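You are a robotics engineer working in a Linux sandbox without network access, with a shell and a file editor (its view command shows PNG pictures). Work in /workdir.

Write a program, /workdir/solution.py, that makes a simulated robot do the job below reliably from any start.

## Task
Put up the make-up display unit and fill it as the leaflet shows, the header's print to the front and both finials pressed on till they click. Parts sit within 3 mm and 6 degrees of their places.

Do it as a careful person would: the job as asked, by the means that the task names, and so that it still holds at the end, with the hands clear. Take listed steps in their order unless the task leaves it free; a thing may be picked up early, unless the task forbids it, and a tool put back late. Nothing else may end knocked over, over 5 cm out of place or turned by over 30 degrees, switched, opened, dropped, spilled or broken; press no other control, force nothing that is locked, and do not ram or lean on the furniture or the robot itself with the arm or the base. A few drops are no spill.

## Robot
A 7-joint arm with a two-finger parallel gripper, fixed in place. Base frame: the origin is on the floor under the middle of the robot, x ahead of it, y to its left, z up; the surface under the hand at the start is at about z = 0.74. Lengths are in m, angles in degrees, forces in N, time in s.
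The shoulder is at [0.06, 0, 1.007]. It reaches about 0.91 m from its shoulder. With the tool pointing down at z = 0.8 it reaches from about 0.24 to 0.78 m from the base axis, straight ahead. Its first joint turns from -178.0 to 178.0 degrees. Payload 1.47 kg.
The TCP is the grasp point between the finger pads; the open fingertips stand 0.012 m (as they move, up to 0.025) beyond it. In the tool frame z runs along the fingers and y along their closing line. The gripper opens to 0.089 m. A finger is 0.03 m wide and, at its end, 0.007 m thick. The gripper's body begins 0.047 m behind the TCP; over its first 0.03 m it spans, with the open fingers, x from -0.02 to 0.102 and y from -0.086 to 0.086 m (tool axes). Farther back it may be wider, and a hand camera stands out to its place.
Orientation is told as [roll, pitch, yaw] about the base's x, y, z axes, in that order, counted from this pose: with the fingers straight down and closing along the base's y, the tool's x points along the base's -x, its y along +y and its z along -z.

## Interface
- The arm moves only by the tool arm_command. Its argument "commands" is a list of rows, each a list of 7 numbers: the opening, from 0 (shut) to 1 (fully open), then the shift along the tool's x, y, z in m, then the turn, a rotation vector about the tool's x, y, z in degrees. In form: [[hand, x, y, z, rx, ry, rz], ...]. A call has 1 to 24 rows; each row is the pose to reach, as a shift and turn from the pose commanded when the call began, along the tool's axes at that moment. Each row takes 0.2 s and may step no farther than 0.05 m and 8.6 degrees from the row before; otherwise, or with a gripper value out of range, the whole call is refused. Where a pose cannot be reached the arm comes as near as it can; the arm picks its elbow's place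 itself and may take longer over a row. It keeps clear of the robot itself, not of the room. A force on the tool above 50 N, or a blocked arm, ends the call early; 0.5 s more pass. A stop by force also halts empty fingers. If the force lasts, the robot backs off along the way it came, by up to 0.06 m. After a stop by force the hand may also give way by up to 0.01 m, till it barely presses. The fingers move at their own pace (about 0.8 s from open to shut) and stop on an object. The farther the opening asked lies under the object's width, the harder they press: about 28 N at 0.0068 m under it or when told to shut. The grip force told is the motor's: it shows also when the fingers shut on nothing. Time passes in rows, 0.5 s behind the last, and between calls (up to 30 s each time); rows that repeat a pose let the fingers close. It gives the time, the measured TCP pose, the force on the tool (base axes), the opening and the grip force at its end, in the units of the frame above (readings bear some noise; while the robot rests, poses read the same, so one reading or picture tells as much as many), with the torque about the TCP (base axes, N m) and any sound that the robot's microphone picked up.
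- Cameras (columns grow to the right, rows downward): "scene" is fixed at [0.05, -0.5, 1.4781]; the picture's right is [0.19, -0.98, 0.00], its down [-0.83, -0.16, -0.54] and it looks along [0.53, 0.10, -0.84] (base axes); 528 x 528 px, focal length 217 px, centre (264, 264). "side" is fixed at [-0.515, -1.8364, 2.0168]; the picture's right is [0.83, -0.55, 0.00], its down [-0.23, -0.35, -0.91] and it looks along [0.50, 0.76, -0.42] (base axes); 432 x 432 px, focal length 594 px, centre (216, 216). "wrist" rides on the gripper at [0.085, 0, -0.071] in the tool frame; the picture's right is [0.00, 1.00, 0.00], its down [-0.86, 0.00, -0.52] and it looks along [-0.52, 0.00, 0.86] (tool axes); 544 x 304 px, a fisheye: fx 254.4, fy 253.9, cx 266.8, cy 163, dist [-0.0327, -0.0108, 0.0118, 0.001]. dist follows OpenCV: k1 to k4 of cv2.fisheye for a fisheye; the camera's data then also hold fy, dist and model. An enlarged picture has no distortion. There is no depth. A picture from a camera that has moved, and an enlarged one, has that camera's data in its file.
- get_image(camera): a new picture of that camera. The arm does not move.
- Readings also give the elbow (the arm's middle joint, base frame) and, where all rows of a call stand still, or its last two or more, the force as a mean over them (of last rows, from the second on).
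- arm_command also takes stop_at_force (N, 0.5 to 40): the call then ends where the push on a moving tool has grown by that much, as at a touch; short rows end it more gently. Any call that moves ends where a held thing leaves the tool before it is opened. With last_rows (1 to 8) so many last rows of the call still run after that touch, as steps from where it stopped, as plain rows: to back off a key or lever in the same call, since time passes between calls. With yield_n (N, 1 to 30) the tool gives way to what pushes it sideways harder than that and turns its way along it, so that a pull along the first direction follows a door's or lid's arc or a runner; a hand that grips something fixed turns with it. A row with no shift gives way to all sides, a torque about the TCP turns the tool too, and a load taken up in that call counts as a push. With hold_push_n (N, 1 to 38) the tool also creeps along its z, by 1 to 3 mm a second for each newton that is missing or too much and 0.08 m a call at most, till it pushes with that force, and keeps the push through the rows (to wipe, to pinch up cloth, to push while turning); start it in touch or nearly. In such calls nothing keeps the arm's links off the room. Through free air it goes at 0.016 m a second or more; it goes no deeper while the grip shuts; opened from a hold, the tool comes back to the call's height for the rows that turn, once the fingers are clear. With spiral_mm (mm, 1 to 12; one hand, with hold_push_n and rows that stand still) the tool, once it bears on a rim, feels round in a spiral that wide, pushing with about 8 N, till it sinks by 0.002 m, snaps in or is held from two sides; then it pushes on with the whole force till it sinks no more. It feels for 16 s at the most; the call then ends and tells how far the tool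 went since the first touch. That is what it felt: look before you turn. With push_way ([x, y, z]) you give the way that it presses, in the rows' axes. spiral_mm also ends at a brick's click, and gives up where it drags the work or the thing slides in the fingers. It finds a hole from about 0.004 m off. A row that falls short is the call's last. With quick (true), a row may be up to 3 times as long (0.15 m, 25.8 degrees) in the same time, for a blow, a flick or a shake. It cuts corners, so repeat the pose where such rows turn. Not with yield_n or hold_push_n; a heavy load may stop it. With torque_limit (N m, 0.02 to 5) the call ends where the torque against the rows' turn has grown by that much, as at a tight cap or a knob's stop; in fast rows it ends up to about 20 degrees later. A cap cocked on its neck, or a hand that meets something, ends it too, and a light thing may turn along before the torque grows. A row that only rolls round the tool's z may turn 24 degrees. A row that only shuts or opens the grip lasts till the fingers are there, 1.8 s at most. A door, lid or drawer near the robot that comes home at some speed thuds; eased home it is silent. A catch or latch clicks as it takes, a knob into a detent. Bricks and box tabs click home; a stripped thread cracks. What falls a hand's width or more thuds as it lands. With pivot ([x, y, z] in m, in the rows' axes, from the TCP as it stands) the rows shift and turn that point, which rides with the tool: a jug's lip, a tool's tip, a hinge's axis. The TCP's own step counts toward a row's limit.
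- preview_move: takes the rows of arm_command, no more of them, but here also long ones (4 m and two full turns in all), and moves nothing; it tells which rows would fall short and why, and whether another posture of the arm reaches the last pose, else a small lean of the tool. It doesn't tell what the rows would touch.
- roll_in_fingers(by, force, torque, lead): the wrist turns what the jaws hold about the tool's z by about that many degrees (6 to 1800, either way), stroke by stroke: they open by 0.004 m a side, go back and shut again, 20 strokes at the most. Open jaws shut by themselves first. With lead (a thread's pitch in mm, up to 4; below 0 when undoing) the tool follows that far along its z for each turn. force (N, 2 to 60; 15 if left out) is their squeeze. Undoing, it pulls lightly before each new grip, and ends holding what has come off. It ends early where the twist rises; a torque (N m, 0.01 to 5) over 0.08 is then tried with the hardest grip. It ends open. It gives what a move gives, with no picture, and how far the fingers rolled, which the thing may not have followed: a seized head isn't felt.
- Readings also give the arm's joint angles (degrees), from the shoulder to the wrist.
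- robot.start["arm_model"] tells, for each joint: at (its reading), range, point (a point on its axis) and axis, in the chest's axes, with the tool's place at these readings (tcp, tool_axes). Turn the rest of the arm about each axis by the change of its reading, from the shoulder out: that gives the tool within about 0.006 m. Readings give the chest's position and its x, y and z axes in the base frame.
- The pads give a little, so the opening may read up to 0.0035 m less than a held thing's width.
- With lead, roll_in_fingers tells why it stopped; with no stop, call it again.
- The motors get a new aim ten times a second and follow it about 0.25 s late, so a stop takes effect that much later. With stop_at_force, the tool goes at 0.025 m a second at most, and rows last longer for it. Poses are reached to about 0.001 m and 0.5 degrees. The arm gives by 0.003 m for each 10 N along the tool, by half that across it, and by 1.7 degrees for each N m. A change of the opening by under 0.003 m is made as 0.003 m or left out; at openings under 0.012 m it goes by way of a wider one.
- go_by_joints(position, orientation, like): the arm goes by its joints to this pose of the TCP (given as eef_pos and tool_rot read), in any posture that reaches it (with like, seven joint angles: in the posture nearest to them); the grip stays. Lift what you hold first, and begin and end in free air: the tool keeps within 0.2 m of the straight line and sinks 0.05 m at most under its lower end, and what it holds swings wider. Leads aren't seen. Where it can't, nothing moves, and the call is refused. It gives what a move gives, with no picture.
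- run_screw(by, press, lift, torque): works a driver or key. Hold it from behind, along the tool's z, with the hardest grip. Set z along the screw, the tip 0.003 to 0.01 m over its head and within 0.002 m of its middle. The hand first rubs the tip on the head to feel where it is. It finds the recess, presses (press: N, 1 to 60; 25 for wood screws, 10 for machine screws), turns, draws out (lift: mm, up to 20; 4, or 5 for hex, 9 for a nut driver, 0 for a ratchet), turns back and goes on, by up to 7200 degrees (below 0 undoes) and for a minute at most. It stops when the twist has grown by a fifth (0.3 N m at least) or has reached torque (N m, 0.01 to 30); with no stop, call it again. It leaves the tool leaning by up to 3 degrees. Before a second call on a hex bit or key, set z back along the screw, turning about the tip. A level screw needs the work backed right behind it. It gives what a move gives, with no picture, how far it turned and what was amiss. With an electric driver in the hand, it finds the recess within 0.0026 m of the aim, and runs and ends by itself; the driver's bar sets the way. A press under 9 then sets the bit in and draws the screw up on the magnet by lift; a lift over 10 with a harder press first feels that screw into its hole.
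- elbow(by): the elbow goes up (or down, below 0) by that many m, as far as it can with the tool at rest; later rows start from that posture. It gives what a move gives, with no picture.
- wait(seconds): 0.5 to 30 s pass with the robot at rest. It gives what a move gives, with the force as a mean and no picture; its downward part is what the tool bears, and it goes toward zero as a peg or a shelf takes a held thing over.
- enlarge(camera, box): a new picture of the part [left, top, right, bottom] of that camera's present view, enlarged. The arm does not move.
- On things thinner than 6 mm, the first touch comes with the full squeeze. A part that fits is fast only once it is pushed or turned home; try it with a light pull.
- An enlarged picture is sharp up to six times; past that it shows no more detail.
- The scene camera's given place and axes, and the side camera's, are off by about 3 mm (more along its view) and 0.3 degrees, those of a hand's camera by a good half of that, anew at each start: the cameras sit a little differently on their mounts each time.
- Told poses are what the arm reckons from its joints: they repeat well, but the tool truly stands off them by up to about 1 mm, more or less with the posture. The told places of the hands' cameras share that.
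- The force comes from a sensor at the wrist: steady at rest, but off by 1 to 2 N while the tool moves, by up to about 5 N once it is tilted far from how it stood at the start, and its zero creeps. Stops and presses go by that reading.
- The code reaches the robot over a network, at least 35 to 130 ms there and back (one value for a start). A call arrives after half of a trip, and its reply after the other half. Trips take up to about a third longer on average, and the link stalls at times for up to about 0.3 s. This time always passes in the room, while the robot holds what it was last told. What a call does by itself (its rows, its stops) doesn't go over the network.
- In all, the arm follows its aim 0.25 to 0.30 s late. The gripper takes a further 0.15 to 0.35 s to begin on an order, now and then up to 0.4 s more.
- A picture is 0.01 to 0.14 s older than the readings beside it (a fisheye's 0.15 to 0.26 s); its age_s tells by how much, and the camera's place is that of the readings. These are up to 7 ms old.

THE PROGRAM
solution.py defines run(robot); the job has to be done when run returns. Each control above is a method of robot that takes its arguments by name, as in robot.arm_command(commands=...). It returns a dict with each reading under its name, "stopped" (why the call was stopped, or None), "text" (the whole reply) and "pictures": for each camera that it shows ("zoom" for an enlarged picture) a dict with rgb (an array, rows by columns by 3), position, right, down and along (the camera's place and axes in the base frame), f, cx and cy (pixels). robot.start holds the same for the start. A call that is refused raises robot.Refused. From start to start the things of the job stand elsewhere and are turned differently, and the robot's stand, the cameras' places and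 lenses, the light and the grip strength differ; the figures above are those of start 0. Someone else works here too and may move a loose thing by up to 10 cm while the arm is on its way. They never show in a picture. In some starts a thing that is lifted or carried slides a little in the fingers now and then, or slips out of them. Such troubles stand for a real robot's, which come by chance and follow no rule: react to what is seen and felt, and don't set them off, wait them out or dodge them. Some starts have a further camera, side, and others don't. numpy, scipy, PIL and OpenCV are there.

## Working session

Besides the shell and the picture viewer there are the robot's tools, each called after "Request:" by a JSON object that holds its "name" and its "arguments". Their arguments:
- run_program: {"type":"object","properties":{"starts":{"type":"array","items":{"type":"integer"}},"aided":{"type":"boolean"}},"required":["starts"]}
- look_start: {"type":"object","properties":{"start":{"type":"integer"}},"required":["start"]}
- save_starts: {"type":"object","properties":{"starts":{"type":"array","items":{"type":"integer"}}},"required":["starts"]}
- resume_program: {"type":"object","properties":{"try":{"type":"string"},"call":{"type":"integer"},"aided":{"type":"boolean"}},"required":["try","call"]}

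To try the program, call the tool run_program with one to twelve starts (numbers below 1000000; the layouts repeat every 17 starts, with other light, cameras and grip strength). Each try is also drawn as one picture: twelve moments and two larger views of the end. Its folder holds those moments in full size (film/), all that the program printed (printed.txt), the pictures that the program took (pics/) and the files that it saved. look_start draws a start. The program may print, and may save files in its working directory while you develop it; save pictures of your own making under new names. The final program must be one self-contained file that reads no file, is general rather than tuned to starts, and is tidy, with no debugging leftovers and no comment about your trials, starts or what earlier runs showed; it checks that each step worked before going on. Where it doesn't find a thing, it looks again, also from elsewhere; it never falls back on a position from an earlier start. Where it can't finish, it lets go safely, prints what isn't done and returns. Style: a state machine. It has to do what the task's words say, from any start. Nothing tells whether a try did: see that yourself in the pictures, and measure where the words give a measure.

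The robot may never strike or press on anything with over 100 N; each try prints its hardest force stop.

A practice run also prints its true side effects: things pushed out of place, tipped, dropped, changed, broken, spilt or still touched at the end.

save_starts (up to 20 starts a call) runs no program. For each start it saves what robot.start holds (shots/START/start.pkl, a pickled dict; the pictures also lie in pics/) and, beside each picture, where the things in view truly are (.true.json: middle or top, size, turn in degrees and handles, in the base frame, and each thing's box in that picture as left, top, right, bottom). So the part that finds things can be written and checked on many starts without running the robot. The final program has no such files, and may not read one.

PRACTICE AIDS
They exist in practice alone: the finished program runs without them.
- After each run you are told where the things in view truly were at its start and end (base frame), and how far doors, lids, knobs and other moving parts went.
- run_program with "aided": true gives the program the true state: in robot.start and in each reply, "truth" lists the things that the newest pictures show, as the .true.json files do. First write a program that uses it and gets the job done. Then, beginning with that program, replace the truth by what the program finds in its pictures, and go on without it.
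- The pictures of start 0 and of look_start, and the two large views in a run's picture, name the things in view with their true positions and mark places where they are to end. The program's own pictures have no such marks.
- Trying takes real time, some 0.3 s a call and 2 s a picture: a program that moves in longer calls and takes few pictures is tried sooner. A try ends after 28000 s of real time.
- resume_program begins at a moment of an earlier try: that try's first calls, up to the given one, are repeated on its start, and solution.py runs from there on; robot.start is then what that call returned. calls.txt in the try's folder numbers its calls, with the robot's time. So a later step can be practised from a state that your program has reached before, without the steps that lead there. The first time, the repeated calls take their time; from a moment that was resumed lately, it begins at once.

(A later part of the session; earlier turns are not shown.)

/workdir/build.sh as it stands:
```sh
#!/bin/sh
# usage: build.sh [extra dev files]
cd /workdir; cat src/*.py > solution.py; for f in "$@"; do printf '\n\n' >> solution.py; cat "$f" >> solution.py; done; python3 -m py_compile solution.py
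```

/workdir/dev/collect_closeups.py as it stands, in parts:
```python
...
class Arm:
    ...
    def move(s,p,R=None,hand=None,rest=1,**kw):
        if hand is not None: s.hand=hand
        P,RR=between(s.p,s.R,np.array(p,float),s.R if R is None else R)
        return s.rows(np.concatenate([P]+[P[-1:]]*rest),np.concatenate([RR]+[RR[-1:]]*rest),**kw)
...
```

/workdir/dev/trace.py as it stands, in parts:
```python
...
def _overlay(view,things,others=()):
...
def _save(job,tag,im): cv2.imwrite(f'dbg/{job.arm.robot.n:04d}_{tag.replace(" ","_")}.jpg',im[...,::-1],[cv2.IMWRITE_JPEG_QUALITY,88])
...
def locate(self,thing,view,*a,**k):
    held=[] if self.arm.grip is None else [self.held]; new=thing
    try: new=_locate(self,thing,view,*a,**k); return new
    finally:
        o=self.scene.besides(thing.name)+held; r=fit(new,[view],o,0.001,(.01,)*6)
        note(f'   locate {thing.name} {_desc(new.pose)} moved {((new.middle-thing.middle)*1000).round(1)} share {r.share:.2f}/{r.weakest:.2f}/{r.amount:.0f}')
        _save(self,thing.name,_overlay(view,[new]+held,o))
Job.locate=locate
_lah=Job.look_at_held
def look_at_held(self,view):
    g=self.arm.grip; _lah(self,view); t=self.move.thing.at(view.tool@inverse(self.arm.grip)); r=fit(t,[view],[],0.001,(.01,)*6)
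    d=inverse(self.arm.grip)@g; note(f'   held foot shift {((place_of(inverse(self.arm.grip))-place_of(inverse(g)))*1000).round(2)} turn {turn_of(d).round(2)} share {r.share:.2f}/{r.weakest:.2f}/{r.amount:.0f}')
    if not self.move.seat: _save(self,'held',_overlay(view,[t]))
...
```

```bash
cd /workdir && python3 - <<'E'
s=open('dev/trace.py').read()
s=s.replace("g=self.arm.grip; _lah(self,view);","g=self.arm.grip; ok=_lah(self,view);")
s=s.replace("{r.share:.2f}/{r.weakest:.2f}/{r.amount:.0f}')\n    if not self.move.seat: _save(self,'held',_overlay(view,[t]))","{r.share:.2f}/{r.weakest:.2f}/{r.amount:.0f} ok={ok}')\n    if not self.move.seat or not ok: _save(self,'held',_overlay(view,[t]))\n    return ok")
open('dev/trace.py','w').write(s)
E
grep -n "return ok" dev/trace.py; ./build.sh dev/rec.py dev/trace.py; cat src/30_view.py src/40_find.py | head -700
```

```text
49:    return ok


# ------------------------------------------------------- the hand and its eye

FULL_OPENING = 0.089
CAMERA_MOUNT = pose([0.0851, 0.0006, -0.0704],
                    np.column_stack([Y, unit([-0.856, 0, -0.517]), unit([-0.517, 0, 0.856])]))


def fingertip(opening):
    """How far the fingertips stand beyond the TCP at this opening."""
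    return np.sqrt(0.056 ** 2 - (opening / 2 - 0.0085) ** 2) - 0.031


def hand_shape(opening, with_camera=True):
    hand = Shape("hand", 5, 1)
    h, t = opening / 2 / MM, fingertip(opening) / MM

    def block(x, y, z):
        hand.solid((x[1] - x[0], abs(y[1] - y[0])), z, at=(np.mean(x), np.mean(y)))

    for s in (-1, 1):
        block((-15.5, 15.5), (s * h, s * (h + 7.3)), (t - 40, t - 2))
        block((-13.5, 13.5), (s * h, s * (h + 7.3)), (t - 10, t))
        block((-9, 9), (s * (h + 7), s * (h + 13.5)), (t - 42, t - 8))
        block((-14.5, 14.5), (s * (h + 2), s * (h + 18)), (-60, t - 39))
        block((-10, 10), (s * (h + 10), s * (h + 32)), (-70, t - 47))
        block((-8, 8), (s * (h + 20), s * min(h + 51, 87)), (-80, t - 60))
    block((-24, 31), (-52, 52), (-65, -47))
    if with_camera:
        block((-31, 34), (-52, 52), (-100, -65))
        block((-40, 40), (-50, 50), (-300, -100))
        block((-53, -30), (-18, 18), (-122, -82))
        block((73, 109), (-17, 17), (-98, -64))
        block((35, 85), (-10, 10), (-122, -85))
    return hand.done()


class View:
    """A picture of the wrist camera, with the tool's pose when it was taken."""

    def __init__(self, picture, opening, mount):
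        self.rgb = picture["rgb"]
        self.focal = np.array([picture["f"], picture.get("fy", picture["f"])])
        self.centre = np.array([picture["cx"], picture["cy"]]) - 0.5
        self.fisheye = [float(k) for k in picture["dist"]] if picture.get("model") == "fisheye" else None
        axes = np.column_stack([picture["right"], picture["down"], picture["along"]])
        self.tool = pose(picture["position"], Rotation.from_matrix(axes).as_matrix()) @ inverse(CAMERA_MOUNT)
        self.mount_at(mount)
        self.hand = hand_shape(opening, with_camera=False)
        self.shade = cv2.GaussianBlur(np.log(self.rgb.astype(np.float32) + 40), (0, 0), 0.7)

    def mount_at(self, mount):
        self.camera = self.told = self.tool @ mount

    @property
    def eye(self):
        return place_of(self.camera)

    def project(self, points):
        p = (points - self.eye.astype(points.dtype)) @ self.camera[:3, :3].astype(points.dtype)
        if self.fisheye is None:
            scale = 1 / np.maximum(p[..., 2], 1e-4)
        else:
            r = np.hypot(p[..., 0], p[..., 1]) + 1e-9
            a = np.arctan2(r, p[..., 2])
            scale = a * self._bend(np.minimum(a, 1.5) ** 2) / r
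        return self.centre.astype(p.dtype) + self.focal.astype(p.dtype) * p[..., :2] * scale[..., None]

    def _bend(self, square):
        k = self.fisheye
        return 1 + square * (k[0] + square * (k[1] + square * (k[2] + square * k[3])))

    def rays(self, pixels):
        p = (pixels - self.centre) / self.focal
        if self.fisheye is None:
            ahead = np.ones(p.shape[:-1])
        else:
            bent = a = np.linalg.norm(p, axis=-1) + 1e-9
            for _ in range(6):
                a = bent / self._bend(a ** 2)
            ahead = bent / np.tan(a)
        return unit(np.concatenate([p, ahead[..., None]], -1)) @ self.camera[:3, :3].T

    def inside(self, pixels, border=3):
        ok = ((pixels > border) & (pixels < np.array(self.rgb.shape[1::-1]) - 1 - border)).all(-1)
        if self.fisheye is not None:
            ok &= np.linalg.norm(pixels - self.centre, axis=-1) < self.focal[0]
        return ok

    def shows(self, points, radius):
        """Whether a ball around each point may reach into the picture."""
        size = 1.5 * self.focal[0] * radius / np.linalg.norm(points - self.eye, axis=-1)
        half = np.array(self.rgb.shape[1::-1]) / 2
        return (np.abs(self.project(points) - half) < half + size[..., None]).all(-1)

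    def hidden(self, points, things, grow=0.0):
        """Which points the hand or one of the things hides."""
        out = np.zeros(len(points), bool)
        if not len(points):
            return out
        way = unit(points - self.eye)
        for shape, frame, margin in [(self.hand, self.tool, 1.5 * MM)] + [
                (t.shape, t.pose, grow) for t in things]:
            to = apply(frame, shape.middle[None])[0] - self.eye
            near = ~out & (dot(to, to) - np.maximum(way @ to, 0) ** 2 < (shape.radius + 0.003) ** 2)
            if near.any():
                back = inverse(frame)
                out[near] = shape.blocks(apply(back, self.eye[None])[0], apply(back, points[near]), margin)
        return out

    def sample(self, image, pixels):
        flat = pixels.reshape(-1, 2).astype(np.float32)
        rows = -(-len(flat) // 1024)
        grid = np.resize(flat, (rows, 1024, 2))
        values = cv2.remap(image, grid, None, cv2.INTER_LINEAR, borderMode=cv2.BORDER_REPLICATE)
        return values.reshape(rows * 1024, -1)[:len(flat)].reshape(pixels.shape[:-1] + image.shape[2:])


class Thing:
    def __init__(self, name, shape, frame, paint=None):
        self.name, self.shape, self.pose, self.paint = name, shape, frame, paint

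    def at(self, frame):
        return Thing(self.name, self.shape, frame, self.paint)

    @property
    def middle(self):
        return apply(self.pose, self.shape.middle[None])[0]

    @property
    def kind(self):
        return self.shape.kind

    @property
    def corners(self):
        return apply(self.pose, self.shape.corners)

    @property
    def tilt(self):
        return float(angle_between(self.pose[:3, 2], Z))


# -------------------------------------------------------------- edge fitting

Match = namedtuple("Match", "index points normals offsets strength weight pixel")
# The share of a thing's visible edges that was found, the same in the worst direction, and their amount.
Fit = namedtuple("Fit", "thing share weakest amount")


def visible_outline(view, thing, others):
    """Indices of the thing's outline points that this view shows."""
    points, _, weight = thing.shape.outline(apply(inverse(thing.pose), view.eye[None])[0])
    world = apply(thing.pose, points)
    index = np.flatnonzero((weight > 0) & view.inside(view.project(world)))
    lifted = world[index] + unit(view.eye - world[index]) * 2.5 * MM
    keep = ~view.hidden(lifted, others)
    back = inverse(thing.pose)
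    keep &= ~thing.shape.blocks(apply(back, view.eye[None])[0], apply(back, lifted),
                                -0.3 * MM - 0.3 * thing.shape.bevels[:, None, None])
    return index[keep]


def match_edges(view, thing, index, reach):
    """Looks across each outline point for the picture's edge, up to reach away.

    Each match says that the point has to move by its offset along its normal.
    """
    points, tangents, weight = thing.shape.outline(apply(inverse(thing.pose), view.eye[None])[0])
    points, tangents = apply(thing.pose, points[index]), tangents[index] @ thing.pose[:3, :3].T
    normals = unit(np.cross(tangents, points - view.eye))
    here = view.project(points)
    along = view.project(points + tangents * MM) - here
    across = unit(along)[:, ::-1] * [1, -1]
    gain = dot(view.project(points + normals * MM) - here, across) / MM
    across, gain = across * np.sign(gain)[:, None], np.maximum(np.abs(gain), 1.0)
    stride = np.maximum(reach * gain / 10, 0.5)
    steps = np.arange(-12, 13)
    slide = np.array([-1, 0, 1]) * min(thing.shape.step / 3, 1.5 * MM) / MM
    pixels = (here[:, None, None] + (stride[:, None] * steps)[..., None, None] * across[:, None, None]
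              + slide[:, None] * along[:, None, None])
    profile = view.sample(view.shade, pixels).mean(2)
    change = np.linalg.norm(profile[:, 2:] - profile[:, :-2], axis=-1) / np.minimum(stride, 1.5)[:, None]
    before, middle, after = change[:, :-2], change[:, 1:-1], change[:, 2:]
    away = steps[2:-2] * stride[:, None] / np.maximum(reach * gain, 1.5)[:, None]
    merit = (middle >= before) * (middle >= after) * middle / (middle + 0.3) * np.exp(-1.2 * away ** 2)
    best = merit.argmax(1)
    rows = np.arange(len(best))
    a, b, c = before[rows, best], middle[rows, best], after[rows, best]
    shift = steps[2:-2][best] + np.clip(0.5 * (a - c) / np.minimum(a - 2 * b + c, -1e-6), -0.5, 0.5)
    strength = (merit[rows, best] > 0) * b ** 2 / (b ** 2 + 0.09 ** 2)
    return Match(index, points, normals, shift * stride / gain, strength, weight[index], 1 / gain)


def match_weights(match, scale):
    scale = np.maximum(scale, 0.7 * match.pixel)
    return (match.weight * match.strength / (1 + (match.offsets / scale) ** 2) ** 2
            / ((0.3 * MM) ** 2 + (0.6 * match.pixel) ** 2))


def nudged(frame, step, about):
    """The pose after a shift step[:3] and a turn step[3:] (radians) about a point."""
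    return shifted(turned_about(frame, about, np.degrees(step[3:])), step[:3])


def edge_equations(match, about, scale):
    """Rows and weights of the least-squares step for a shift and a turn."""
    rows = np.hstack([match.normals, np.cross(match.points - about, match.normals)])
    return rows, match_weights(match, scale) * min(1.0, 30 / max(match.weight.sum(), 1))


def fit(thing, views, others, reach, slack, axes=np.eye(3)):
    """Moves a thing onto its edges in the pictures.

    slack holds how far its present pose may be off, along (mm) and about
    (degrees) the given axes.
    """
    start = thing
    frame = np.kron(np.eye(2), axes)
    prior = frame @ np.diag(1 / np.r_[np.multiply(slack[:3], MM), np.radians(slack[3:])] ** 2) @ frame.T
    reaches = [r for r in reach * 0.7 ** np.arange(8) if r > MM] + [MM, MM]
    for count, reach in enumerate(reaches):
        if count % 3 == 0:
            shown = [(view, visible_outline(view, thing, others)) for view in views]
        matches = [match_edges(view, thing, index, reach) for view, index in shown if len(index) > 3]
        if not matches:
            return Fit(start, 0.0, 0.0, 0.0)
        drift = np.r_[thing.middle - start.middle, np.radians(turn_of(thing.pose @ inverse(start.pose)))]
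        left, right = prior.copy(), -prior @ drift
        for match in matches:
            rows, weights = edge_equations(match, thing.middle, reach / 2)
            left += rows.T @ (rows * weights[:, None])
            right += rows.T @ (weights * match.offsets)
        thing = thing.at(nudged(thing.pose, np.linalg.solve(left, right), thing.middle))
    _, _, normals, offsets, strength, weight, pixel = (np.concatenate(column) for column in zip(*matches))
    found = weight * strength / (1 + (offsets / np.maximum(0.5 * MM, 0.6 * pixel)) ** 4)
    share = found.sum() / (weight.sum() + 3)
    borne, shown = ((normals.T * w) @ normals + 3 * part * np.eye(3) for w, part in ((found, share), (weight, 1)))
    return Fit(thing, share, np.linalg.eigvals(np.linalg.solve(shown, borne)).real.min(), weight.sum())


def register(view, things):
    """Moves the camera from its told place to where the picture shows it to be among the things."""
    prior = 1 / np.r_[[MM] * 3, np.radians([0.15] * 3)] ** 2
    shown = [(t, visible_outline(view, t, [other for other in things if other is not t])) for t in things]
    for reach in 0.004 * 0.7 ** np.arange(5):
        drift = np.r_[view.eye - place_of(view.told), np.radians(turn_of(view.camera @ inverse(view.told)))]
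        left, right = np.diag(prior), -prior * drift
        for match in (match_edges(view, thing, index, reach) for thing, index in shown if len(index) > 3):
            rows, weights = edge_equations(match, view.eye, reach / 2)
            left += rows.T @ (rows * weights[:, None])
            right -= rows.T @ (weights * match.offsets)
        view.camera = nudged(view.camera, np.linalg.solve(left, right), view.eye)


# ------------------------------------------------------------ finding things

# hue and its half range; saturation and brightness ranges, the table's grey being 1
PAINTS = {
    "beige": (25, 6, 0.20, 0.42, 0.70, 1.9), "pink": (332, 9, 0.30, 0.58, 0.70, 1.9),
    "orange": (18, 6, 0.58, 0.92, 0.80, 1.9), "red": (355, 7, 0.50, 0.90, 0.50, 1.6),
    "purple": (267, 9, 0.43, 0.72, 0.45, 1.5), "brown": (13, 6, 0.25, 0.62, 0.30, 0.9),
    "light": (34, 8, 0.17, 0.35, 0.55, 1.6), "dark": (20, 7, 0.27, 0.62, 0.30, 1.0),
    "gold": (41, 6, 0.52, 0.88, 0.75, 1.9), "teal": (180, 10, 0.36, 0.85, 0.50, 1.5),
    "brass": (46, 15, 0.19, 0.62, 0.22, 1.9), "card": (352, 16, 0.09, 0.26, 0.65, 1.9),
    "cloth": (260, 14, 0.16, 0.40, 0.30, 1.6), "mat": (203, 22, 0.10, 0.34, 0.30, 0.85),
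    "floor": (33, 9, 0.33, 0.66, 0.65, 1.8),
    "black": (0, 180, -1.0, 0.10, -1.0, 0.40), "white": (0, 180, -1.0, 0.10, 1.10, 9.0),
    "table": (0, 180, -1.0, 0.08, 0.50, 1.40), "glare": (0, 180, -1.0, 0.25, 1.45, 9.0),
}
TELLING = {"black": (0.7, 0.4)}  # for and against: shadows look black too, and glossy black may look grey
STANCES = {0: 1.0, 90: 0.9, 20: 0.8, 70: 0.8, 180: 0.7}  # tilts to try, and their odds
AREA = np.array([[0.25, -0.70], [0.95, 0.66]])  # the part of the table that is searched
LEAFLET_LEAN = 35
GOOD_FIT, SURE_FIT, CLEAR_FIT = 0.33, 0.45, 0.56  # shares of a thing's edges that have to be found
IN_SIGHT = 8  # the least amount of them that tells its pose


def table_grey(views):
    """The colour that the camera gives to the table's grey."""
    greys = []
    for view in views:
        pixels = view.rgb[::4, ::4].reshape(-1, 3).astype(float) + 1
        top = pixels.max(1)
        greys.append(np.median(pixels[(pixels.min(1) > 0.7 * top) & (top > 0.8 * np.median(top))], axis=0))
    return np.median(greys, axis=0)


def within(value, low, high, soft):
    return np.clip(np.minimum(value - low, high - value) / soft + 1, 0, 1)


class Colours:
    """Tells how much each pixel of a view looks like a paint, and which are accounted for."""

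    def __init__(self, view, grey):
        self.view, self._likeness, self._votes = view, {}, {}
        smooth = cv2.GaussianBlur(view.rgb.astype(np.float32), (0, 0), 0.6 if view.fisheye else 1.0)
        self.hsv = cv2.cvtColor(smooth / grey.astype(np.float32), cv2.COLOR_RGB2HSV)
        self.grid = np.moveaxis(np.indices(view.rgb.shape[:2], np.float32)[::-1], 0, -1)
        self.free = view.inside(self.grid).astype(np.float32)
        self.cover(Thing("hand", view.hand, view.tool))

    def keep_to(self, table):
        """Leaves out the floor, which has the colour of brass."""
        rays = self.view.rays(self.grid)
        spots = self.view.eye + rays * (TABLE_Z - self.view.eye[2]) / np.minimum(rays[..., 2:], -0.01)
        beyond = ((spots[..., :2] < table[0] + 0.008) | (spots[..., :2] > table[1] - 0.008)).any(-1)
        self.free[beyond & (cv2.dilate(self.like("floor") + self.like("black"), np.ones((5, 5))) > 0.3)] = 0
        self._votes.clear()

    def cover(self, thing):
< truncated lines 314-330 >
... paper = cv2.dilate(self.like("table") + self.like("white"), np.ones((5, 5))) > 0.5
                likeness = cv2.morphologyEx(lines * paper * self.free, cv2.MORPH_CLOSE, self.window(0.14))
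            elif paint == "spot":
                around = cv2.morphologyEx(value, cv2.MORPH_CLOSE, self.window(0.12))
                likeness = within(value / (around + 0.01), -1, 0.66, 0.1) * within(saturation, -1, 0.13, 0.05)
                likeness = cv2.morphologyEx(likeness * (value < 0.5), cv2.MORPH_CLOSE, self.window(0.025))
            else:
                middle, half, *ranges = PAINTS[paint]
                likeness = (within((hue - middle + 180) % 360 - 180, -half, half, 4)
                            * within(saturation, *ranges[:2], 0.05) * within(value, *ranges[2:], 0.08))
            self._likeness[paint] = likeness.astype(np.float16)
        return self._likeness[paint].astype(np.float32)

    def votes(self, paint):
        """For each pixel: 1 speaks for the paint, -1 against it. Glare and other parts say little."""
        if paint not in self._votes:
            like = self.like(paint)
            ground = np.maximum(self.like("table"), self.like("mat") * (paint != "mat"))
            against = np.maximum(ground, 0.35 * (1 - self.like("glare")))
            pro, contra = TELLING.get(paint, (1, 1))
            self._votes[paint] = self.free * (pro * like - contra * (1 - like) * against)
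        return self._votes[paint]


def close_ones(colours):
    """The enlarged views, which are the ones that are fit for edges."""
    return [c.view for c in colours if c.view.fisheye is None]


def colour_score(thing, frames, colours):
    """How well the pictures' colours bear out the thing at these poses.

    Gives the votes on the surface that the views would show, and how much
    that is, both counted in whole views of the thing.
    """
    points, normals, paints = thing.shape.skin
    frames = frames.astype(np.float32)
    middles = apply(frames, thing.shape.middle[None])[..., 0, :]
    score, seen = np.zeros((2,) + middles.shape[:-1])
    for paint in set(paints) - {""}:
        world = apply(frames, points[paints == paint].astype(np.float32))
        for c in colours:
            if not c.view.shows(middles, thing.shape.radius).any():
                continue
            sight = np.einsum("...i,...ij->...j", unit(c.view.eye - middles), frames[..., :3, :3])
            areas = np.maximum(sight @ normals[paints == paint].T, 0)
            pixels = c.view.project(world)
            score += dot(areas, c.view.sample(c.votes(thing.paint if paint == OWN else paint), pixels))
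            seen += dot(areas, c.view.sample(c.free, pixels))
    return score, seen


def mean_colour(thing, frames, colours):
    """The colour score with less regard to how many views there are of a place."""
    score, seen = colour_score(thing, frames, colours)
    return score / np.sqrt(seen + 1)


def paint_share(points, paint, colours):
    """In what share of the views that see them the points have this paint, and in how many."""
    agree, count = 0, 0
    for c in colours:
        pixels = c.view.project(points.astype(np.float32))
        agree = agree + c.view.sample(c.like(paint) * c.free, pixels)
        count = count + c.view.sample(c.free, pixels)
    return agree / np.maximum(count, 1), count


def seed_points(paint, top, colours, scene):
    """Points over the table that several views show in this paint, with weights."""
    heights = TABLE_Z + np.arange(0.006, top, 0.007)[:, None, None]
    found = []
    for c in colours:
        rays = c.view.rays(scene.rng.permutation(c.grid[c.like(paint) * c.free > 0.6])[:800])
        points = c.view.eye + rays * (heights - c.view.eye[2]) / np.minimum(rays[:, 2:], -0.1)
        found.append(points.reshape(-1, 3))
    points = np.vstack(found)
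    points = points[((points[:, :2] > scene.table[0] - 0.02) & (points[:, :2] < scene.table[1] + 0.02)).all(1)]
    if not len(points):
        return points, np.zeros(0)
    share, count = paint_share(points, paint, colours)
    return points, np.maximum(share * count / (count + 1.5) - 0.35, 0) ** 2


def lowest(shape, frames):
    return apply(frames, shape.corners)[..., 2].min(-1)


def may_tumble(shape):
    return shape.kind not in FIXTURE_KINDS


def rested(shape, frames, scene):
    """The poses raised or lowered onto what is under their middles."""
    ground = scene.level(apply(frames, shape.middle[None])[..., 0, :]) if may_tumble(shape) else TABLE_Z
    return shifted(frames, np.multiply.outer(ground - lowest(shape, frames), Z))


def flat_poses(thing, within_angle, scene):
    """The thing resting on each face that looks about downward, the nearest first."""
    faces = np.vstack([thing.pose[:3, :3].T, -thing.pose[:3, :3].T])
    if not thing.shape.symmetry:
        faces = np.array([faces[2], faces[5], unit(np.cross(np.cross(faces[2], Z + 1e-6), faces[2]))])
    angles = angle_between(faces, Z)
    return [rested(thing.shape, turned_about(thing.pose, thing.middle, swing(faces[i], Z)), scene)
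            for i in angles.argsort() if angles[i] < within_angle]


def random_poses(thing, tilt, seeds, scene):
    """Poses with this tilt that have the first solid at the seeds; flat ones rest on the ground."""
    shape, count, rng = thing.shape, len(seeds), scene.rng
    spin = 90 * rng.integers(4, size=(count, 1)) * may_tumble(shape)
    frames = turn(rng.uniform(0, 360, (count, 1)) * Z) @ turn(tilt * X) @ turn(spin * Z)
    anchor = shape.solids[0].centre + shape.solids[0].half * rng.uniform(-0.6, 0.6, (count, 3))
    frames = shifted(frames, seeds - np.einsum("nij,nj->ni", frames[:, :3, :3], anchor))
    aloft = (rng.random(count) < 0.4 * is_free(shape, tilt)) & (lowest(shape, frames) > TABLE_Z)
    return np.where(aloft[:, None, None], frames, rested(shape, frames, scene))


def is_free(shape, tilt):
    return may_tumble(shape) and tilt % 90 > 0


def distinct(shape, frames, scores, count):
    """The best poses, no two of which are about the same."""
    ends = apply(frames, shape.middle + np.array([Z, -Z, X * (shape.symmetry in (1, 2))]) * shape.radius)
    scores, picked = np.where(scores > 0.5 * scores.max(), scores, 0), []
    while len(picked) < count and scores.max() > 0:
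        picked.append(scores.argmax())
        scores[np.linalg.norm(ends - ends[picked[-1]], axis=-1).max(-1) < 0.4 * shape.radius] = 0
    return frames[picked]


def climb(thing, frames, colours, scene, free):
    """Jiggles each pose toward better colours; only free ones may tip or leave the ground."""
    shape, tries, rng = thing.shape, 20, scene.rng
    for size in 0.7 ** np.arange(7):
        steps = rng.normal(size=(len(frames), tries, 6)) * size * (rng.random((len(frames), tries, 6)) < 0.6)
        steps[:, 0] = 0
        steps *= [0.15 * shape.radius] * 2 + [0.006] + [15 * free] * 2 + [15]
        middle = apply(frames, shape.middle[None])
        trials = (pose(middle + steps[..., :3]) @ turn(steps[..., 3:].reshape(-1, 3)).reshape(-1, tries, 4, 4)
                  @ pose(-middle) @ frames[:, None])
        trials[..., 2, 3] += np.maximum(TABLE_Z - lowest(shape, trials), 0)
        trials = trials if free else rested(shape, trials, scene)
        scores = mean_colour(thing, trials, colours)
        frames = trials[np.arange(len(frames)), scores.argmax(1)]
    return frames, scores.max(1)


def edge_merit(result):
    return ((result.share + result.weakest) / 2 - 0.22) * result.amount


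def convincing(result, share=GOOD_FIT):
    return result.share > share and result.weakest > 0.6 * share


def first_or_better(results):
    """The first fit, unless another is clearly better."""
    best = max(results, key=edge_merit)
    return best if edge_merit(best) > 1.1 * edge_merit(results[0]) + 1 else results[0]


def fit_from_afar(thing, views, others):
    """Edge fit from a rough pose; it tries the turns that colours can't tell apart."""
    shape = thing.shape
    views = [v for v in views if v.shows(thing.middle, shape.radius)]
    if not may_tumble(shape):
        return max((fit(thing, views, others, reach, (30, 30, 1, 0.3, 0.3, 10)) for reach in (0.006, 0.015)),
                   key=edge_merit)
    spins = {"lipstick": (0, 30, 60), "post": (0, 30, 60, 90, 120, 150)}.get(shape.kind, (0,))
    return max((fit(thing.at(thing.pose @ turn(a * Z)), views, others, 0.004, (6, 6, 4, 6, 6, 20))
                for a in spins), key=edge_merit)


def overlaps(thing, others):
    inner = apply(thing.pose, thing.shape.skin.points)
    return any((o.shape.distance(apply(inverse(o.pose), inner)) < 0.5 * MM).mean() > 0.3 for o in others
               if o.shape.kind == thing.shape.kind or o.shape.kind not in ("base", "rail", "mat"))


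def rough_poses(thing, seeds, weights, colours, scene):
    """The poses that the colours bear out best. A finial looks alike in all stances, but so do many shadows."""
    shape, rough = thing.shape, []
    stances, count = {0: 1.0} if shape.kind == "finial" else STANCES, 12 if shape.kind == "finial" else 5
    for tilt, odds in stances.items() if may_tumble(shape) else [(-LEAFLET_LEAN * (shape.kind == "leaflet"), 1)]:
        frames = random_poses(thing, tilt, seeds[scene.rng.choice(len(seeds), 400, p=weights / weights.sum())], scene)
        frames = distinct(shape, frames, mean_colour(thing, frames, colours), count)
        if len(frames):
            frames, scores = climb(thing, frames, colours, scene, is_free(shape, tilt))
            rough += [(odds * mean_colour(thing, frame, colours), frame)
                      for frame in distinct(shape, frames, scores, count - 2)]
    rough.sort(key=lambda entry: -entry[0])
    return [frame for score, frame in rough[:count + 1] if score > 0.6 * rough[0][0]]


def merit(result, colours, others):
    """How well edges and colours together bear out a fit, and how likely its stance is; 0 if they don't."""
    thing = result.thing
    score, seen = colour_score(thing, thing.pose, colours)
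    if thing.kind == "leaflet":
        return score * (0.5 + result.share) * (score > 0.4 * seen)
    if result.share < GOOD_FIT or score < 0.05 * seen or overlaps(thing, others):
        return 0
    odds = STANCES.get(round(thing.tilt / 10) * 10, STANCES[20]) ** (3 if thing.kind == "finial" else 1)
    return odds * (score / seen + 0.5) * edge_merit(result) / np.sqrt(result.amount)


def lookalikes(thing, scene):
    """Poses that are easily taken for the one that the thing seems to have."""
    frame, painted = thing.pose, apply(thing.pose, thing.shape.solids[0].centre[None])[0]
    ends = [thing, thing.at(turned_about(frame, painted, 180 * frame[:3, 0]))]
    tips = [15 * heading(a) for a in range(0, 360, 90)]
    tips += {"finial": [90 * heading(a) for a in range(0, 360, 45)], "post": [90 * frame[:3, 2]],
             "rail": [a * frame[:3, 0] for a in (90, 180, 270)]}.get(thing.kind, [])
    return ([end.pose for end in ends] + [flat for end in ends for flat in flat_poses(end, 60, scene)]
            + [turned_about(frame, thing.middle, tip) for tip in tips]
            + [shifted(frame, 7 * MM * heading(bearing(frame[:3, 0]) + a)) for a in range(0, 360, 90)])


def reconsider(result, colours, others, scene):
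    """The best of a fit and those of its lookalikes."""
    for _ in range(3):
        rivals = [fit(result.thing.at(frame), close_ones(colours), others, 0.004, (6, 6, 3, 6, 6, 15))
                  for frame in lookalikes(result.thing, scene)]
        best = max(rivals, key=lambda rival: merit(rival, colours, others))
        if merit(best, colours, others) <= 1.05 * merit(result, colours, others):
            break
        result = best
    return result


def search(thing, colours, scene):
    """Looks for a thing whose place is unknown; gives its fit, or None."""
    shape, others = thing.shape, scene.besides()
    seeds, weights = seed_points(thing.paint or shape.solids[0].paint,
                                 shape.height + 0.05 * may_tumble(shape), colours, scene)
    results, tried = [], [o for o in others if o.kind == shape.kind]
    for _ in range(8 if shape.kind == "finial" else 4):
        for other in tried:
            weights *= np.where(other.shape.distance(apply(inverse(other.pose), seeds)) < 0.008, 0.05, 1)
        if not weights.any() or (results and convincing(results[0], CLEAR_FIT)):
            break
        fits = [fit_from_afar(thing.at(frame), close_ones(colours), others)
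                for frame in rough_poses(thing, seeds, weights, colours, scene)]
        tried = [result.thing for result in fits]
        fits.sort(key=lambda result: -merit(result, colours, others))
        if fits and may_tumble(shape):
            fits[0] = reconsider(fits[0], colours, others, scene)
        results = sorted((r for r in results + fits[:1] if merit(r, colours, others) > 0),
                         key=lambda result: -merit(result, colours, others))
    return results[0] if results else None


def fit_held(thing, view, others):
    """The fit of a thing that may have slid and turned between the pads; None if the picture doesn't tell."""
    axes = view.tool[:3, :3]
    still = fit(thing, [view], others, 0.002, (0.5, 0.5, 1, 0.5, 0.5, 0.5), axes)
    if still.amount < IN_SIGHT:
        return still._replace(thing=thing)
    if still.weakest > CLEAR_FIT + 0.1:
        return still
    if len(visible_outline(view, thing, others)) < 0.8 * len(visible_outline(view, thing, [])):
        return still if convincing(still, CLEAR_FIT) else None

    def worth(result):
        distance, angle = apart(*(inverse(t.pose) @ view.tool for t in (thing, result.thing)))
        return (result.share + result.weakest) / 2 - 4 / (result.amount + 4) - 3 * distance - 0.003 * angle

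    slides = (view.tool @ pose([x * MM, 0, z * MM]) @ turn(angle * Y) @ inverse(view.tool)
              for x, z, angle in product((0, -7, 7), (-6, 0, 6, 12, 18), (0, -10, 10, -22, 22)))
    slid = max((fit(thing.at(slide @ thing.pose), [view], others, 0.004, (3, 0.5, 3, 0.5, 4, 0.5), axes)
                for slide in slides), key=worth)
    if convincing(slid, CLEAR_FIT) and worth(slid) > worth(still) + 0.08:
        return slid
    return still if convincing(still, SURE_FIT) else None


def table_extent(colours):
    """The corners of the table's top, as far as it lies in the searched area."""
    axes = [np.arange(low, high, 0.005) for low, high in AREA.T]
    grid = np.stack([*np.meshgrid(*axes, indexing="ij"), np.full([len(a) for a in axes], TABLE_Z)], -1)
    wood, seen = paint_share(grid, "floor", colours)
    spans, strip = [], abs(axes[1]) < 0.4
    for i, ticks in enumerate(axes):
        floor = np.compress(strip, wood > 0.4, 1 - i).sum(1 - i) / (np.compress(strip, seen > 0, 1 - i).sum(1 - i) + 1)
        runs = ndimage.label(floor < (0.15, 0.4)[i])[0]
        strip = runs == np.bincount(runs[runs > 0]).argmax()
        spans.append(ticks[strip][[0, -1]])
    return np.array(spans).T
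```

Request:
{"name": "run_program", "arguments": {"starts": [3,4,7,8,9,10], "aided": true}}

```text
start 3: the program ran to its end; ended at 728 s after 512 calls; force stops 0; side effects: none; picture: runs/020_start3/film.png
truly, at the start (base frame, m): tester unit base middle [0.669, -0.029, 0.763], turned -90.0 degrees; lipstick rail middle [0.527, 0.272, 0.764], turned -145.0 degrees; beige tester lipstick middle [0.609, 0.402, 0.785], turned 71.0 degrees; pink tester lipstick middle [0.657, 0.328, 0.785], turned -141.0 degrees; orange tester lipstick middle [0.659, 0.17, 0.785], turned 6.0 degrees; red tester lipstick middle [0.458, 0.417, 0.749], turned -99.0 degrees; purple tester lipstick middle [0.686, 0.28, 0.785], turned 82.0 degrees; brown tester lipstick middle [0.696, 0.396, 0.785], turned 62.0 degrees; pink shadow pot middle [0.643, -0.295, 0.76], turned 9.0 degrees; gold shadow pot middle [0.519, -0.202, 0.76], turned 120.0 degrees; teal shadow pot middle [0.508, -0.392, 0.758], turned -90.0 degrees; purple shadow pot middle [0.567, -0.276, 0.76], turned -90.0 degrees; light foundation bottle middle [0.619, -0.353, 0.792], turned -35.0 degrees; dark foundation bottle middle [0.589, -0.223, 0.792], turned 116.0 degrees; grooved post middle [0.657, -0.21, 0.818], turned -90.0 degrees; grooved post middle [0.657, -0.41, 0.818], turned -90.0 degrees
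truly, at the end (base frame, m): tester unit base middle [0.668, -0.03, 0.763], turned -89.0 degrees; lipstick rail middle [0.665, -0.029, 0.769], turned 91.0 degrees; beige tester lipstick middle [0.665, 0.041, 0.798], turned 1.0 degrees; pink tester lipstick middle [0.665, 0.013, 0.798], turned 91.0 degrees; orange tester lipstick middle [0.665, -0.015, 0.798], turned -179.0 degrees; red tester lipstick middle [0.666, -0.044, 0.798], turned -89.0 degrees; purple tester lipstick middle [0.666, -0.071, 0.798], turned 90.0 degrees; brown tester lipstick middle [0.665, -0.099, 0.798], turned 90.0 degrees; pink shadow pot middle [0.604, 0.06, 0.766], turned 120.0 degrees; gold shadow pot middle [0.603, -0.001, 0.766], turned 151.0 degrees; teal shadow pot middle [0.605, -0.06, 0.766], turned -89.0 degrees; purple shadow pot middle [0.605, -0.12, 0.766], turned -56.0 degrees; light foundation bottle middle [0.664, 0.081, 0.797], turned 71.0 degrees; dark foundation bottle middle [0.666, -0.14, 0.797], turned 62.0 degrees; grooved post middle [0.735, 0.076, 0.823], turned -90.0 degrees; grooved post middle [0.738, -0.134, 0.823], turned -89.0 degrees
carry: the header isn't where it was
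The display unit is up and filled.

start 4: the program ran to its end; ended at 937 s after 623 calls; force stops 0; side effects: none; picture: runs/020_start4/film.png
truly, at the start (base frame, m): tester unit base middle [0.435, -0.079, 0.763], turned 5.0 degrees; lipstick rail middle [0.371, 0.23, 0.764], turned 135.0 degrees; beige tester lipstick middle [0.512, 0.258, 0.785], turned -129.0 degrees; pink tester lipstick middle [0.557, 0.101, 0.785], turned -33.0 degrees; orange tester lipstick middle [0.512, 0.213, 0.785], turned -37.0 degrees; red tester lipstick middle [0.507, 0.098, 0.785], turned 32.0 degrees; purple tester lipstick middle [0.633, 0.278, 0.751], turned -118.0 degrees; brown tester lipstick middle [0.566, 0.426, 0.749], turned -1.0 degrees; pink shadow pot middle [0.356, -0.435, 0.758], turned 124.0 degrees; gold shadow pot middle [0.432, -0.241, 0.76], turned -44.0 degrees; teal shadow pot middle [0.438, -0.466, 0.76], turned -177.0 degrees; purple shadow pot middle [0.368, -0.342, 0.76], turned 9.0 degrees; light foundation bottle middle [0.421, -0.348, 0.792], turned 91.0 degrees; dark foundation bottle middle [0.546, -0.272, 0.792], turned -3.0 degrees; grooved post middle [0.507, -0.26, 0.818], turned -90.0 degrees; grooved post middle [0.507, -0.46, 0.818], turned -90.0 degrees
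truly, at the end (base frame, m): tester unit base middle [0.435, -0.079, 0.763], turned 5.0 degrees; lipstick rail middle [0.436, -0.083, 0.769], turned -175.0 degrees; beige tester lipstick middle [0.366, -0.09, 0.798], turned -175.0 degrees; pink tester lipstick middle [0.394, -0.087, 0.798], turned 5.0 degrees; orange tester lipstick middle [0.422, -0.085, 0.798], turned -86.0 degrees; red tester lipstick middle [0.45, -0.083, 0.798], turned 5.0 degrees; purple tester lipstick middle [0.478, -0.08, 0.798], turned -175.0 degrees; brown tester lipstick middle [0.506, -0.077, 0.798], turned -175.0 degrees; pink shadow pot middle [0.351, -0.15, 0.766], turned 71.0 degrees; gold shadow pot middle [0.411, -0.145, 0.766], turned -61.0 degrees; teal shadow pot middle [0.471, -0.14, 0.766], turned 158.0 degrees; purple shadow pot middle [0.53, -0.136, 0.766], turned -15.0 degrees; light foundation bottle middle [0.326, -0.092, 0.797], turned 120.0 degrees; dark foundation bottle middle [0.546, -0.073, 0.797], turned 4.0 degrees; grooved post middle [0.325, -0.02, 0.823], turned 5.0 degrees; grooved post middle [0.534, -0.003, 0.823], turned 5.0 degrees
approach: the left post isn't where it was
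Not in place: left post, header, left finial

start 7: the program ran to its end; ended at 705 s after 502 calls; force stops 0; side effects: none; picture: runs/020_start7/film.png
truly, at the start (base frame, m): tester unit base middle [0.582, 0.03, 0.763], turned -90.0 degrees; lipstick rail middle [0.522, 0.35, 0.764], turned -92.0 degrees; beige tester lipstick middle [0.645, 0.469, 0.777], turned -180.0 degrees; pink tester lipstick middle [0.435, 0.378, 0.749], turned -25.0 degrees; orange tester lipstick middle [0.696, 0.438, 0.785], turned -139.0 degrees; red tester lipstick middle [0.455, 0.292, 0.777], turned -89.0 degrees; purple tester lipstick middle [0.566, 0.217, 0.785], turned -86.0 degrees; brown tester lipstick middle [0.637, 0.376, 0.785], turned 16.0 degrees; pink shadow pot middle [0.479, -0.247, 0.76], turned -176.0 degrees; gold shadow pot middle [0.457, -0.146, 0.758], turned 39.0 degrees; teal shadow pot middle [0.517, -0.362, 0.76], turned -90.0 degrees; purple shadow pot middle [0.608, -0.221, 0.76], turned -110.0 degrees; light foundation bottle middle [0.548, -0.28, 0.792], turned -116.0 degrees; dark foundation bottle middle [0.412, -0.311, 0.754], turned -90.0 degrees; grooved post middle [0.607, -0.16, 0.818], turned -90.0 degrees; grooved post middle [0.607, -0.36, 0.818], turned -90.0 degrees
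truly, at the end (base frame, m): tester unit base middle [0.582, 0.03, 0.763], turned -90.0 degrees; lipstick rail middle [0.579, 0.03, 0.769], turned -90.0 degrees; beige tester lipstick middle [0.579, 0.1, 0.798], turned 180.0 degrees; pink tester lipstick middle [0.579, 0.072, 0.798], turned -180.0 degrees; orange tester lipstick middle [0.579, 0.043, 0.798], turned 180.0 degrees; red tester lipstick middle [0.579, 0.016, 0.798], turned 180.0 degrees; purple tester lipstick middle [0.579, -0.013, 0.798], turned 180.0 degrees; brown tester lipstick middle [0.578, -0.04, 0.798], turned 90.0 degrees; pink shadow pot middle [0.519, 0.12, 0.766], turned -149.0 degrees; gold shadow pot middle [0.518, 0.061, 0.766], turned 175.0 degrees; teal shadow pot middle [0.519, 0.0, 0.766], turned -53.0 degrees; purple shadow pot middle [0.518, -0.06, 0.766], turned -118.0 degrees; light foundation bottle middle [0.578, 0.139, 0.797], turned -5.0 degrees; dark foundation bottle middle [0.578, -0.08, 0.797], turned -143.0 degrees; grooved post middle [0.65, 0.135, 0.823], turned -90.0 degrees; grooved post middle [0.65, -0.075, 0.823], turned -90.0 degrees
The display unit is up and filled.

start 8: the program ran to its end; ended at 762 s after 512 calls; force stops 0; side effects: none; picture: runs/020_start8/film.png
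truly, at the start (base frame, m): tester unit base middle [0.632, -0.02, 0.763], turned -90.0 degrees; lipstick rail middle [0.551, 0.308, 0.764], turned -94.0 degrees; beige tester lipstick middle [0.798, 0.328, 0.754], turned -101.0 degrees; pink tester lipstick middle [0.465, 0.426, 0.749], turned 152.0 degrees; orange tester lipstick middle [0.464, 0.296, 0.749], turned -95.0 degrees; red tester lipstick middle [0.665, 0.228, 0.785], turned 58.0 degrees; purple tester lipstick middle [0.732, 0.231, 0.785], turned -174.0 degrees; brown tester lipstick middle [0.618, 0.255, 0.785], turned 133.0 degrees; pink shadow pot middle [0.492, -0.33, 0.752], turned -37.0 degrees; gold shadow pot middle [0.567, -0.208, 0.76], turned -90.0 degrees; teal shadow pot middle [0.526, -0.4, 0.76], turned -12.0 degrees; purple shadow pot middle [0.567, -0.276, 0.76], turned -90.0 degrees; light foundation bottle middle [0.593, -0.352, 0.792], turned -98.0 degrees; dark foundation bottle middle [0.658, -0.306, 0.792], turned 105.0 degrees; grooved post middle [0.657, -0.21, 0.818], turned -90.0 degrees; grooved post middle [0.657, -0.41, 0.818], turned -90.0 degrees
truly, at the end (base frame, m): tester unit base middle [0.632, -0.02, 0.763], turned -90.0 degrees; lipstick rail middle [0.628, -0.021, 0.769], turned 90.0 degrees; beige tester lipstick middle [0.628, 0.049, 0.798], turned -178.0 degrees; pink tester lipstick middle [0.627, 0.021, 0.798], turned 91.0 degrees; orange tester lipstick middle [0.628, -0.007, 0.798], turned -89.0 degrees; red tester lipstick middle [0.629, -0.035, 0.798], turned 1.0 degrees; purple tester lipstick middle [0.628, -0.063, 0.798], turned -90.0 degrees; brown tester lipstick middle [0.629, -0.091, 0.798], turned 1.0 degrees; pink shadow pot middle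 [0.569, 0.069, 0.766], turned 9.0 degrees; gold shadow pot middle [0.569, 0.009, 0.766], turned -55.0 degrees; teal shadow pot middle [0.569, -0.05, 0.766], turned 22.0 degrees; purple shadow pot middle [0.569, -0.11, 0.766], turned -57.0 degrees; light foundation bottle middle [0.627, 0.09, 0.797], turned 5.0 degrees; dark foundation bottle middle [0.628, -0.13, 0.797], turned 41.0 degrees; grooved post middle [0.7, 0.085, 0.823], turned -90.0 degrees; grooved post middle [0.7, -0.125, 0.823], turned -90.0 degrees
The display unit is up and filled.

start 9: the program ran to its end; ended at 754 s after 578 calls; force stops 0; side effects: none; picture: runs/020_start9/film.png
truly, at the start (base frame, m): tester unit base middle [0.532, 0.03, 0.763], turned -90.0 degrees; lipstick rail middle [0.379, 0.296, 0.756], turned 86.0 degrees; beige tester lipstick middle [0.529, 0.378, 0.785], turned -43.0 degrees; pink tester lipstick middle [0.587, 0.322, 0.785], turned 141.0 degrees; orange tester lipstick middle [0.594, 0.507, 0.749], turned -5.0 degrees; red tester lipstick middle [0.583, 0.221, 0.785], turned -148.0 degrees; purple tester lipstick middle [0.576, 0.38, 0.785], turned 112.0 degrees; brown tester lipstick middle [0.661, 0.319, 0.777], turned 102.0 degrees; pink shadow pot middle [0.409, -0.347, 0.757], turned -161.0 degrees; gold shadow pot middle [0.463, -0.167, 0.76], turned -87.0 degrees; teal shadow pot middle [0.589, -0.241, 0.76], turned 147.0 degrees; purple shadow pot middle [0.493, -0.218, 0.76], turned -93.0 degrees; light foundation bottle middle [0.554, -0.311, 0.792], turned 103.0 degrees; dark foundation bottle middle [0.477, -0.312, 0.792], turned -162.0 degrees; grooved post middle [0.553, -0.165, 0.818], turned -87.0 degrees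; grooved post middle [0.563, -0.365, 0.818], turned -87.0 degrees
truly, at the end (base frame, m): tester unit base middle [0.532, 0.03, 0.763], turned -90.0 degrees; lipstick rail middle [0.529, 0.029, 0.769], turned 90.0 degrees; beige tester lipstick middle [0.529, 0.099, 0.798], turned -90.0 degrees; pink tester lipstick middle [0.528, 0.071, 0.798], turned 90.0 degrees; orange tester lipstick middle [0.529, 0.044, 0.798], turned 91.0 degrees; red tester lipstick middle [0.529, 0.016, 0.798], turned -180.0 degrees; purple tester lipstick middle [0.528, -0.013, 0.798], turned 1.0 degrees; brown tester lipstick middle [0.529, -0.041, 0.798], turned -179.0 degrees; pink shadow pot middle [0.469, 0.12, 0.766], turned -164.0 degrees; gold shadow pot middle [0.468, 0.06, 0.766], turned -35.0 degrees; teal shadow pot middle [0.468, -0.001, 0.766], turned -70.0 degrees; purple shadow pot middle [0.469, -0.059, 0.766], turned -92.0 degrees; light foundation bottle middle [0.527, 0.14, 0.797], turned -127.0 degrees; dark foundation bottle middle [0.528, -0.081, 0.797], turned 163.0 degrees; grooved post middle [0.6, -0.075, 0.823], turned -90.0 degrees; grooved post middle [0.6, 0.135, 0.823], turned -90.0 degrees
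approach: the right finial isn't where it was
carry: the arm didn't get where it should (stopped in row 4: the held thing left the tool; the commanded pose is now the measured one)
The display unit is up and filled.

start 10: the program ran to its end; ended at 639 s after 445 calls; force stops 0; side effects: none; picture: runs/020_start10/film.png
truly, at the start (base frame, m): tester unit base middle [0.578, -0.018, 0.763], turned -91.0 degrees; lipstick rail middle [0.476, 0.389, 0.764], turned 70.0 degrees; beige tester lipstick middle [0.477, 0.198, 0.785], turned -158.0 degrees; pink tester lipstick middle [0.647, 0.226, 0.785], turned 10.0 degrees; orange tester lipstick middle [0.562, 0.302, 0.785], turned 144.0 degrees; red tester lipstick middle [0.616, 0.368, 0.785], turned 119.0 degrees; purple tester lipstick middle [0.637, 0.161, 0.785], turned 51.0 degrees; brown tester lipstick middle [0.578, 0.442, 0.777], turned 115.0 degrees; pink shadow pot middle [0.571, -0.371, 0.76], turned 87.0 degrees; gold shadow pot middle [0.533, -0.199, 0.76], turned -12.0 degrees; teal shadow pot middle [0.5, -0.405, 0.76], turned -113.0 degrees; purple shadow pot middle [0.442, -0.329, 0.752], turned 106.0 degrees; light foundation bottle middle [0.664, -0.342, 0.792], turned 60.0 degrees; dark foundation bottle middle [0.607, -0.285, 0.792], turned -12.0 degrees; grooved post middle [0.636, -0.218, 0.818], turned -94.0 degrees; grooved post middle [0.624, -0.418, 0.818], turned -94.0 degrees
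truly, at the end (base frame, m): tester unit base middle [0.578, -0.018, 0.763], turned -91.0 degrees; lipstick rail middle [0.574, -0.018, 0.769], turned -91.0 degrees; beige tester lipstick middle [0.576, 0.052, 0.798], turned 179.0 degrees; pink tester lipstick middle [0.575, 0.023, 0.798], turned 179.0 degrees; orange tester lipstick middle [0.575, -0.005, 0.798], turned -1.0 degrees; red tester lipstick middle [0.575, -0.032, 0.798], turned 89.0 degrees; purple tester lipstick middle [0.574, -0.06, 0.798], turned -91.0 degrees; brown tester lipstick middle [0.573, -0.089, 0.798], turned -1.0 degrees; pink shadow pot middle [0.516, 0.073, 0.766], turned 86.0 degrees; gold shadow pot middle [0.514, 0.013, 0.766], turned 45.0 degrees; teal shadow pot middle [0.513, -0.047, 0.766], turned -76.0 degrees; purple shadow pot middle [0.513, -0.107, 0.766], turned 141.0 degrees; light foundation bottle middle [0.576, 0.092, 0.797], turned -176.0 degrees; dark foundation bottle middle [0.571, -0.129, 0.797], turned -14.0 degrees; grooved post middle [0.648, 0.085, 0.823], turned -91.0 degrees; grooved post middle [0.644, -0.124, 0.823], turned -90.0 degrees
The display unit is up and filled.
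```

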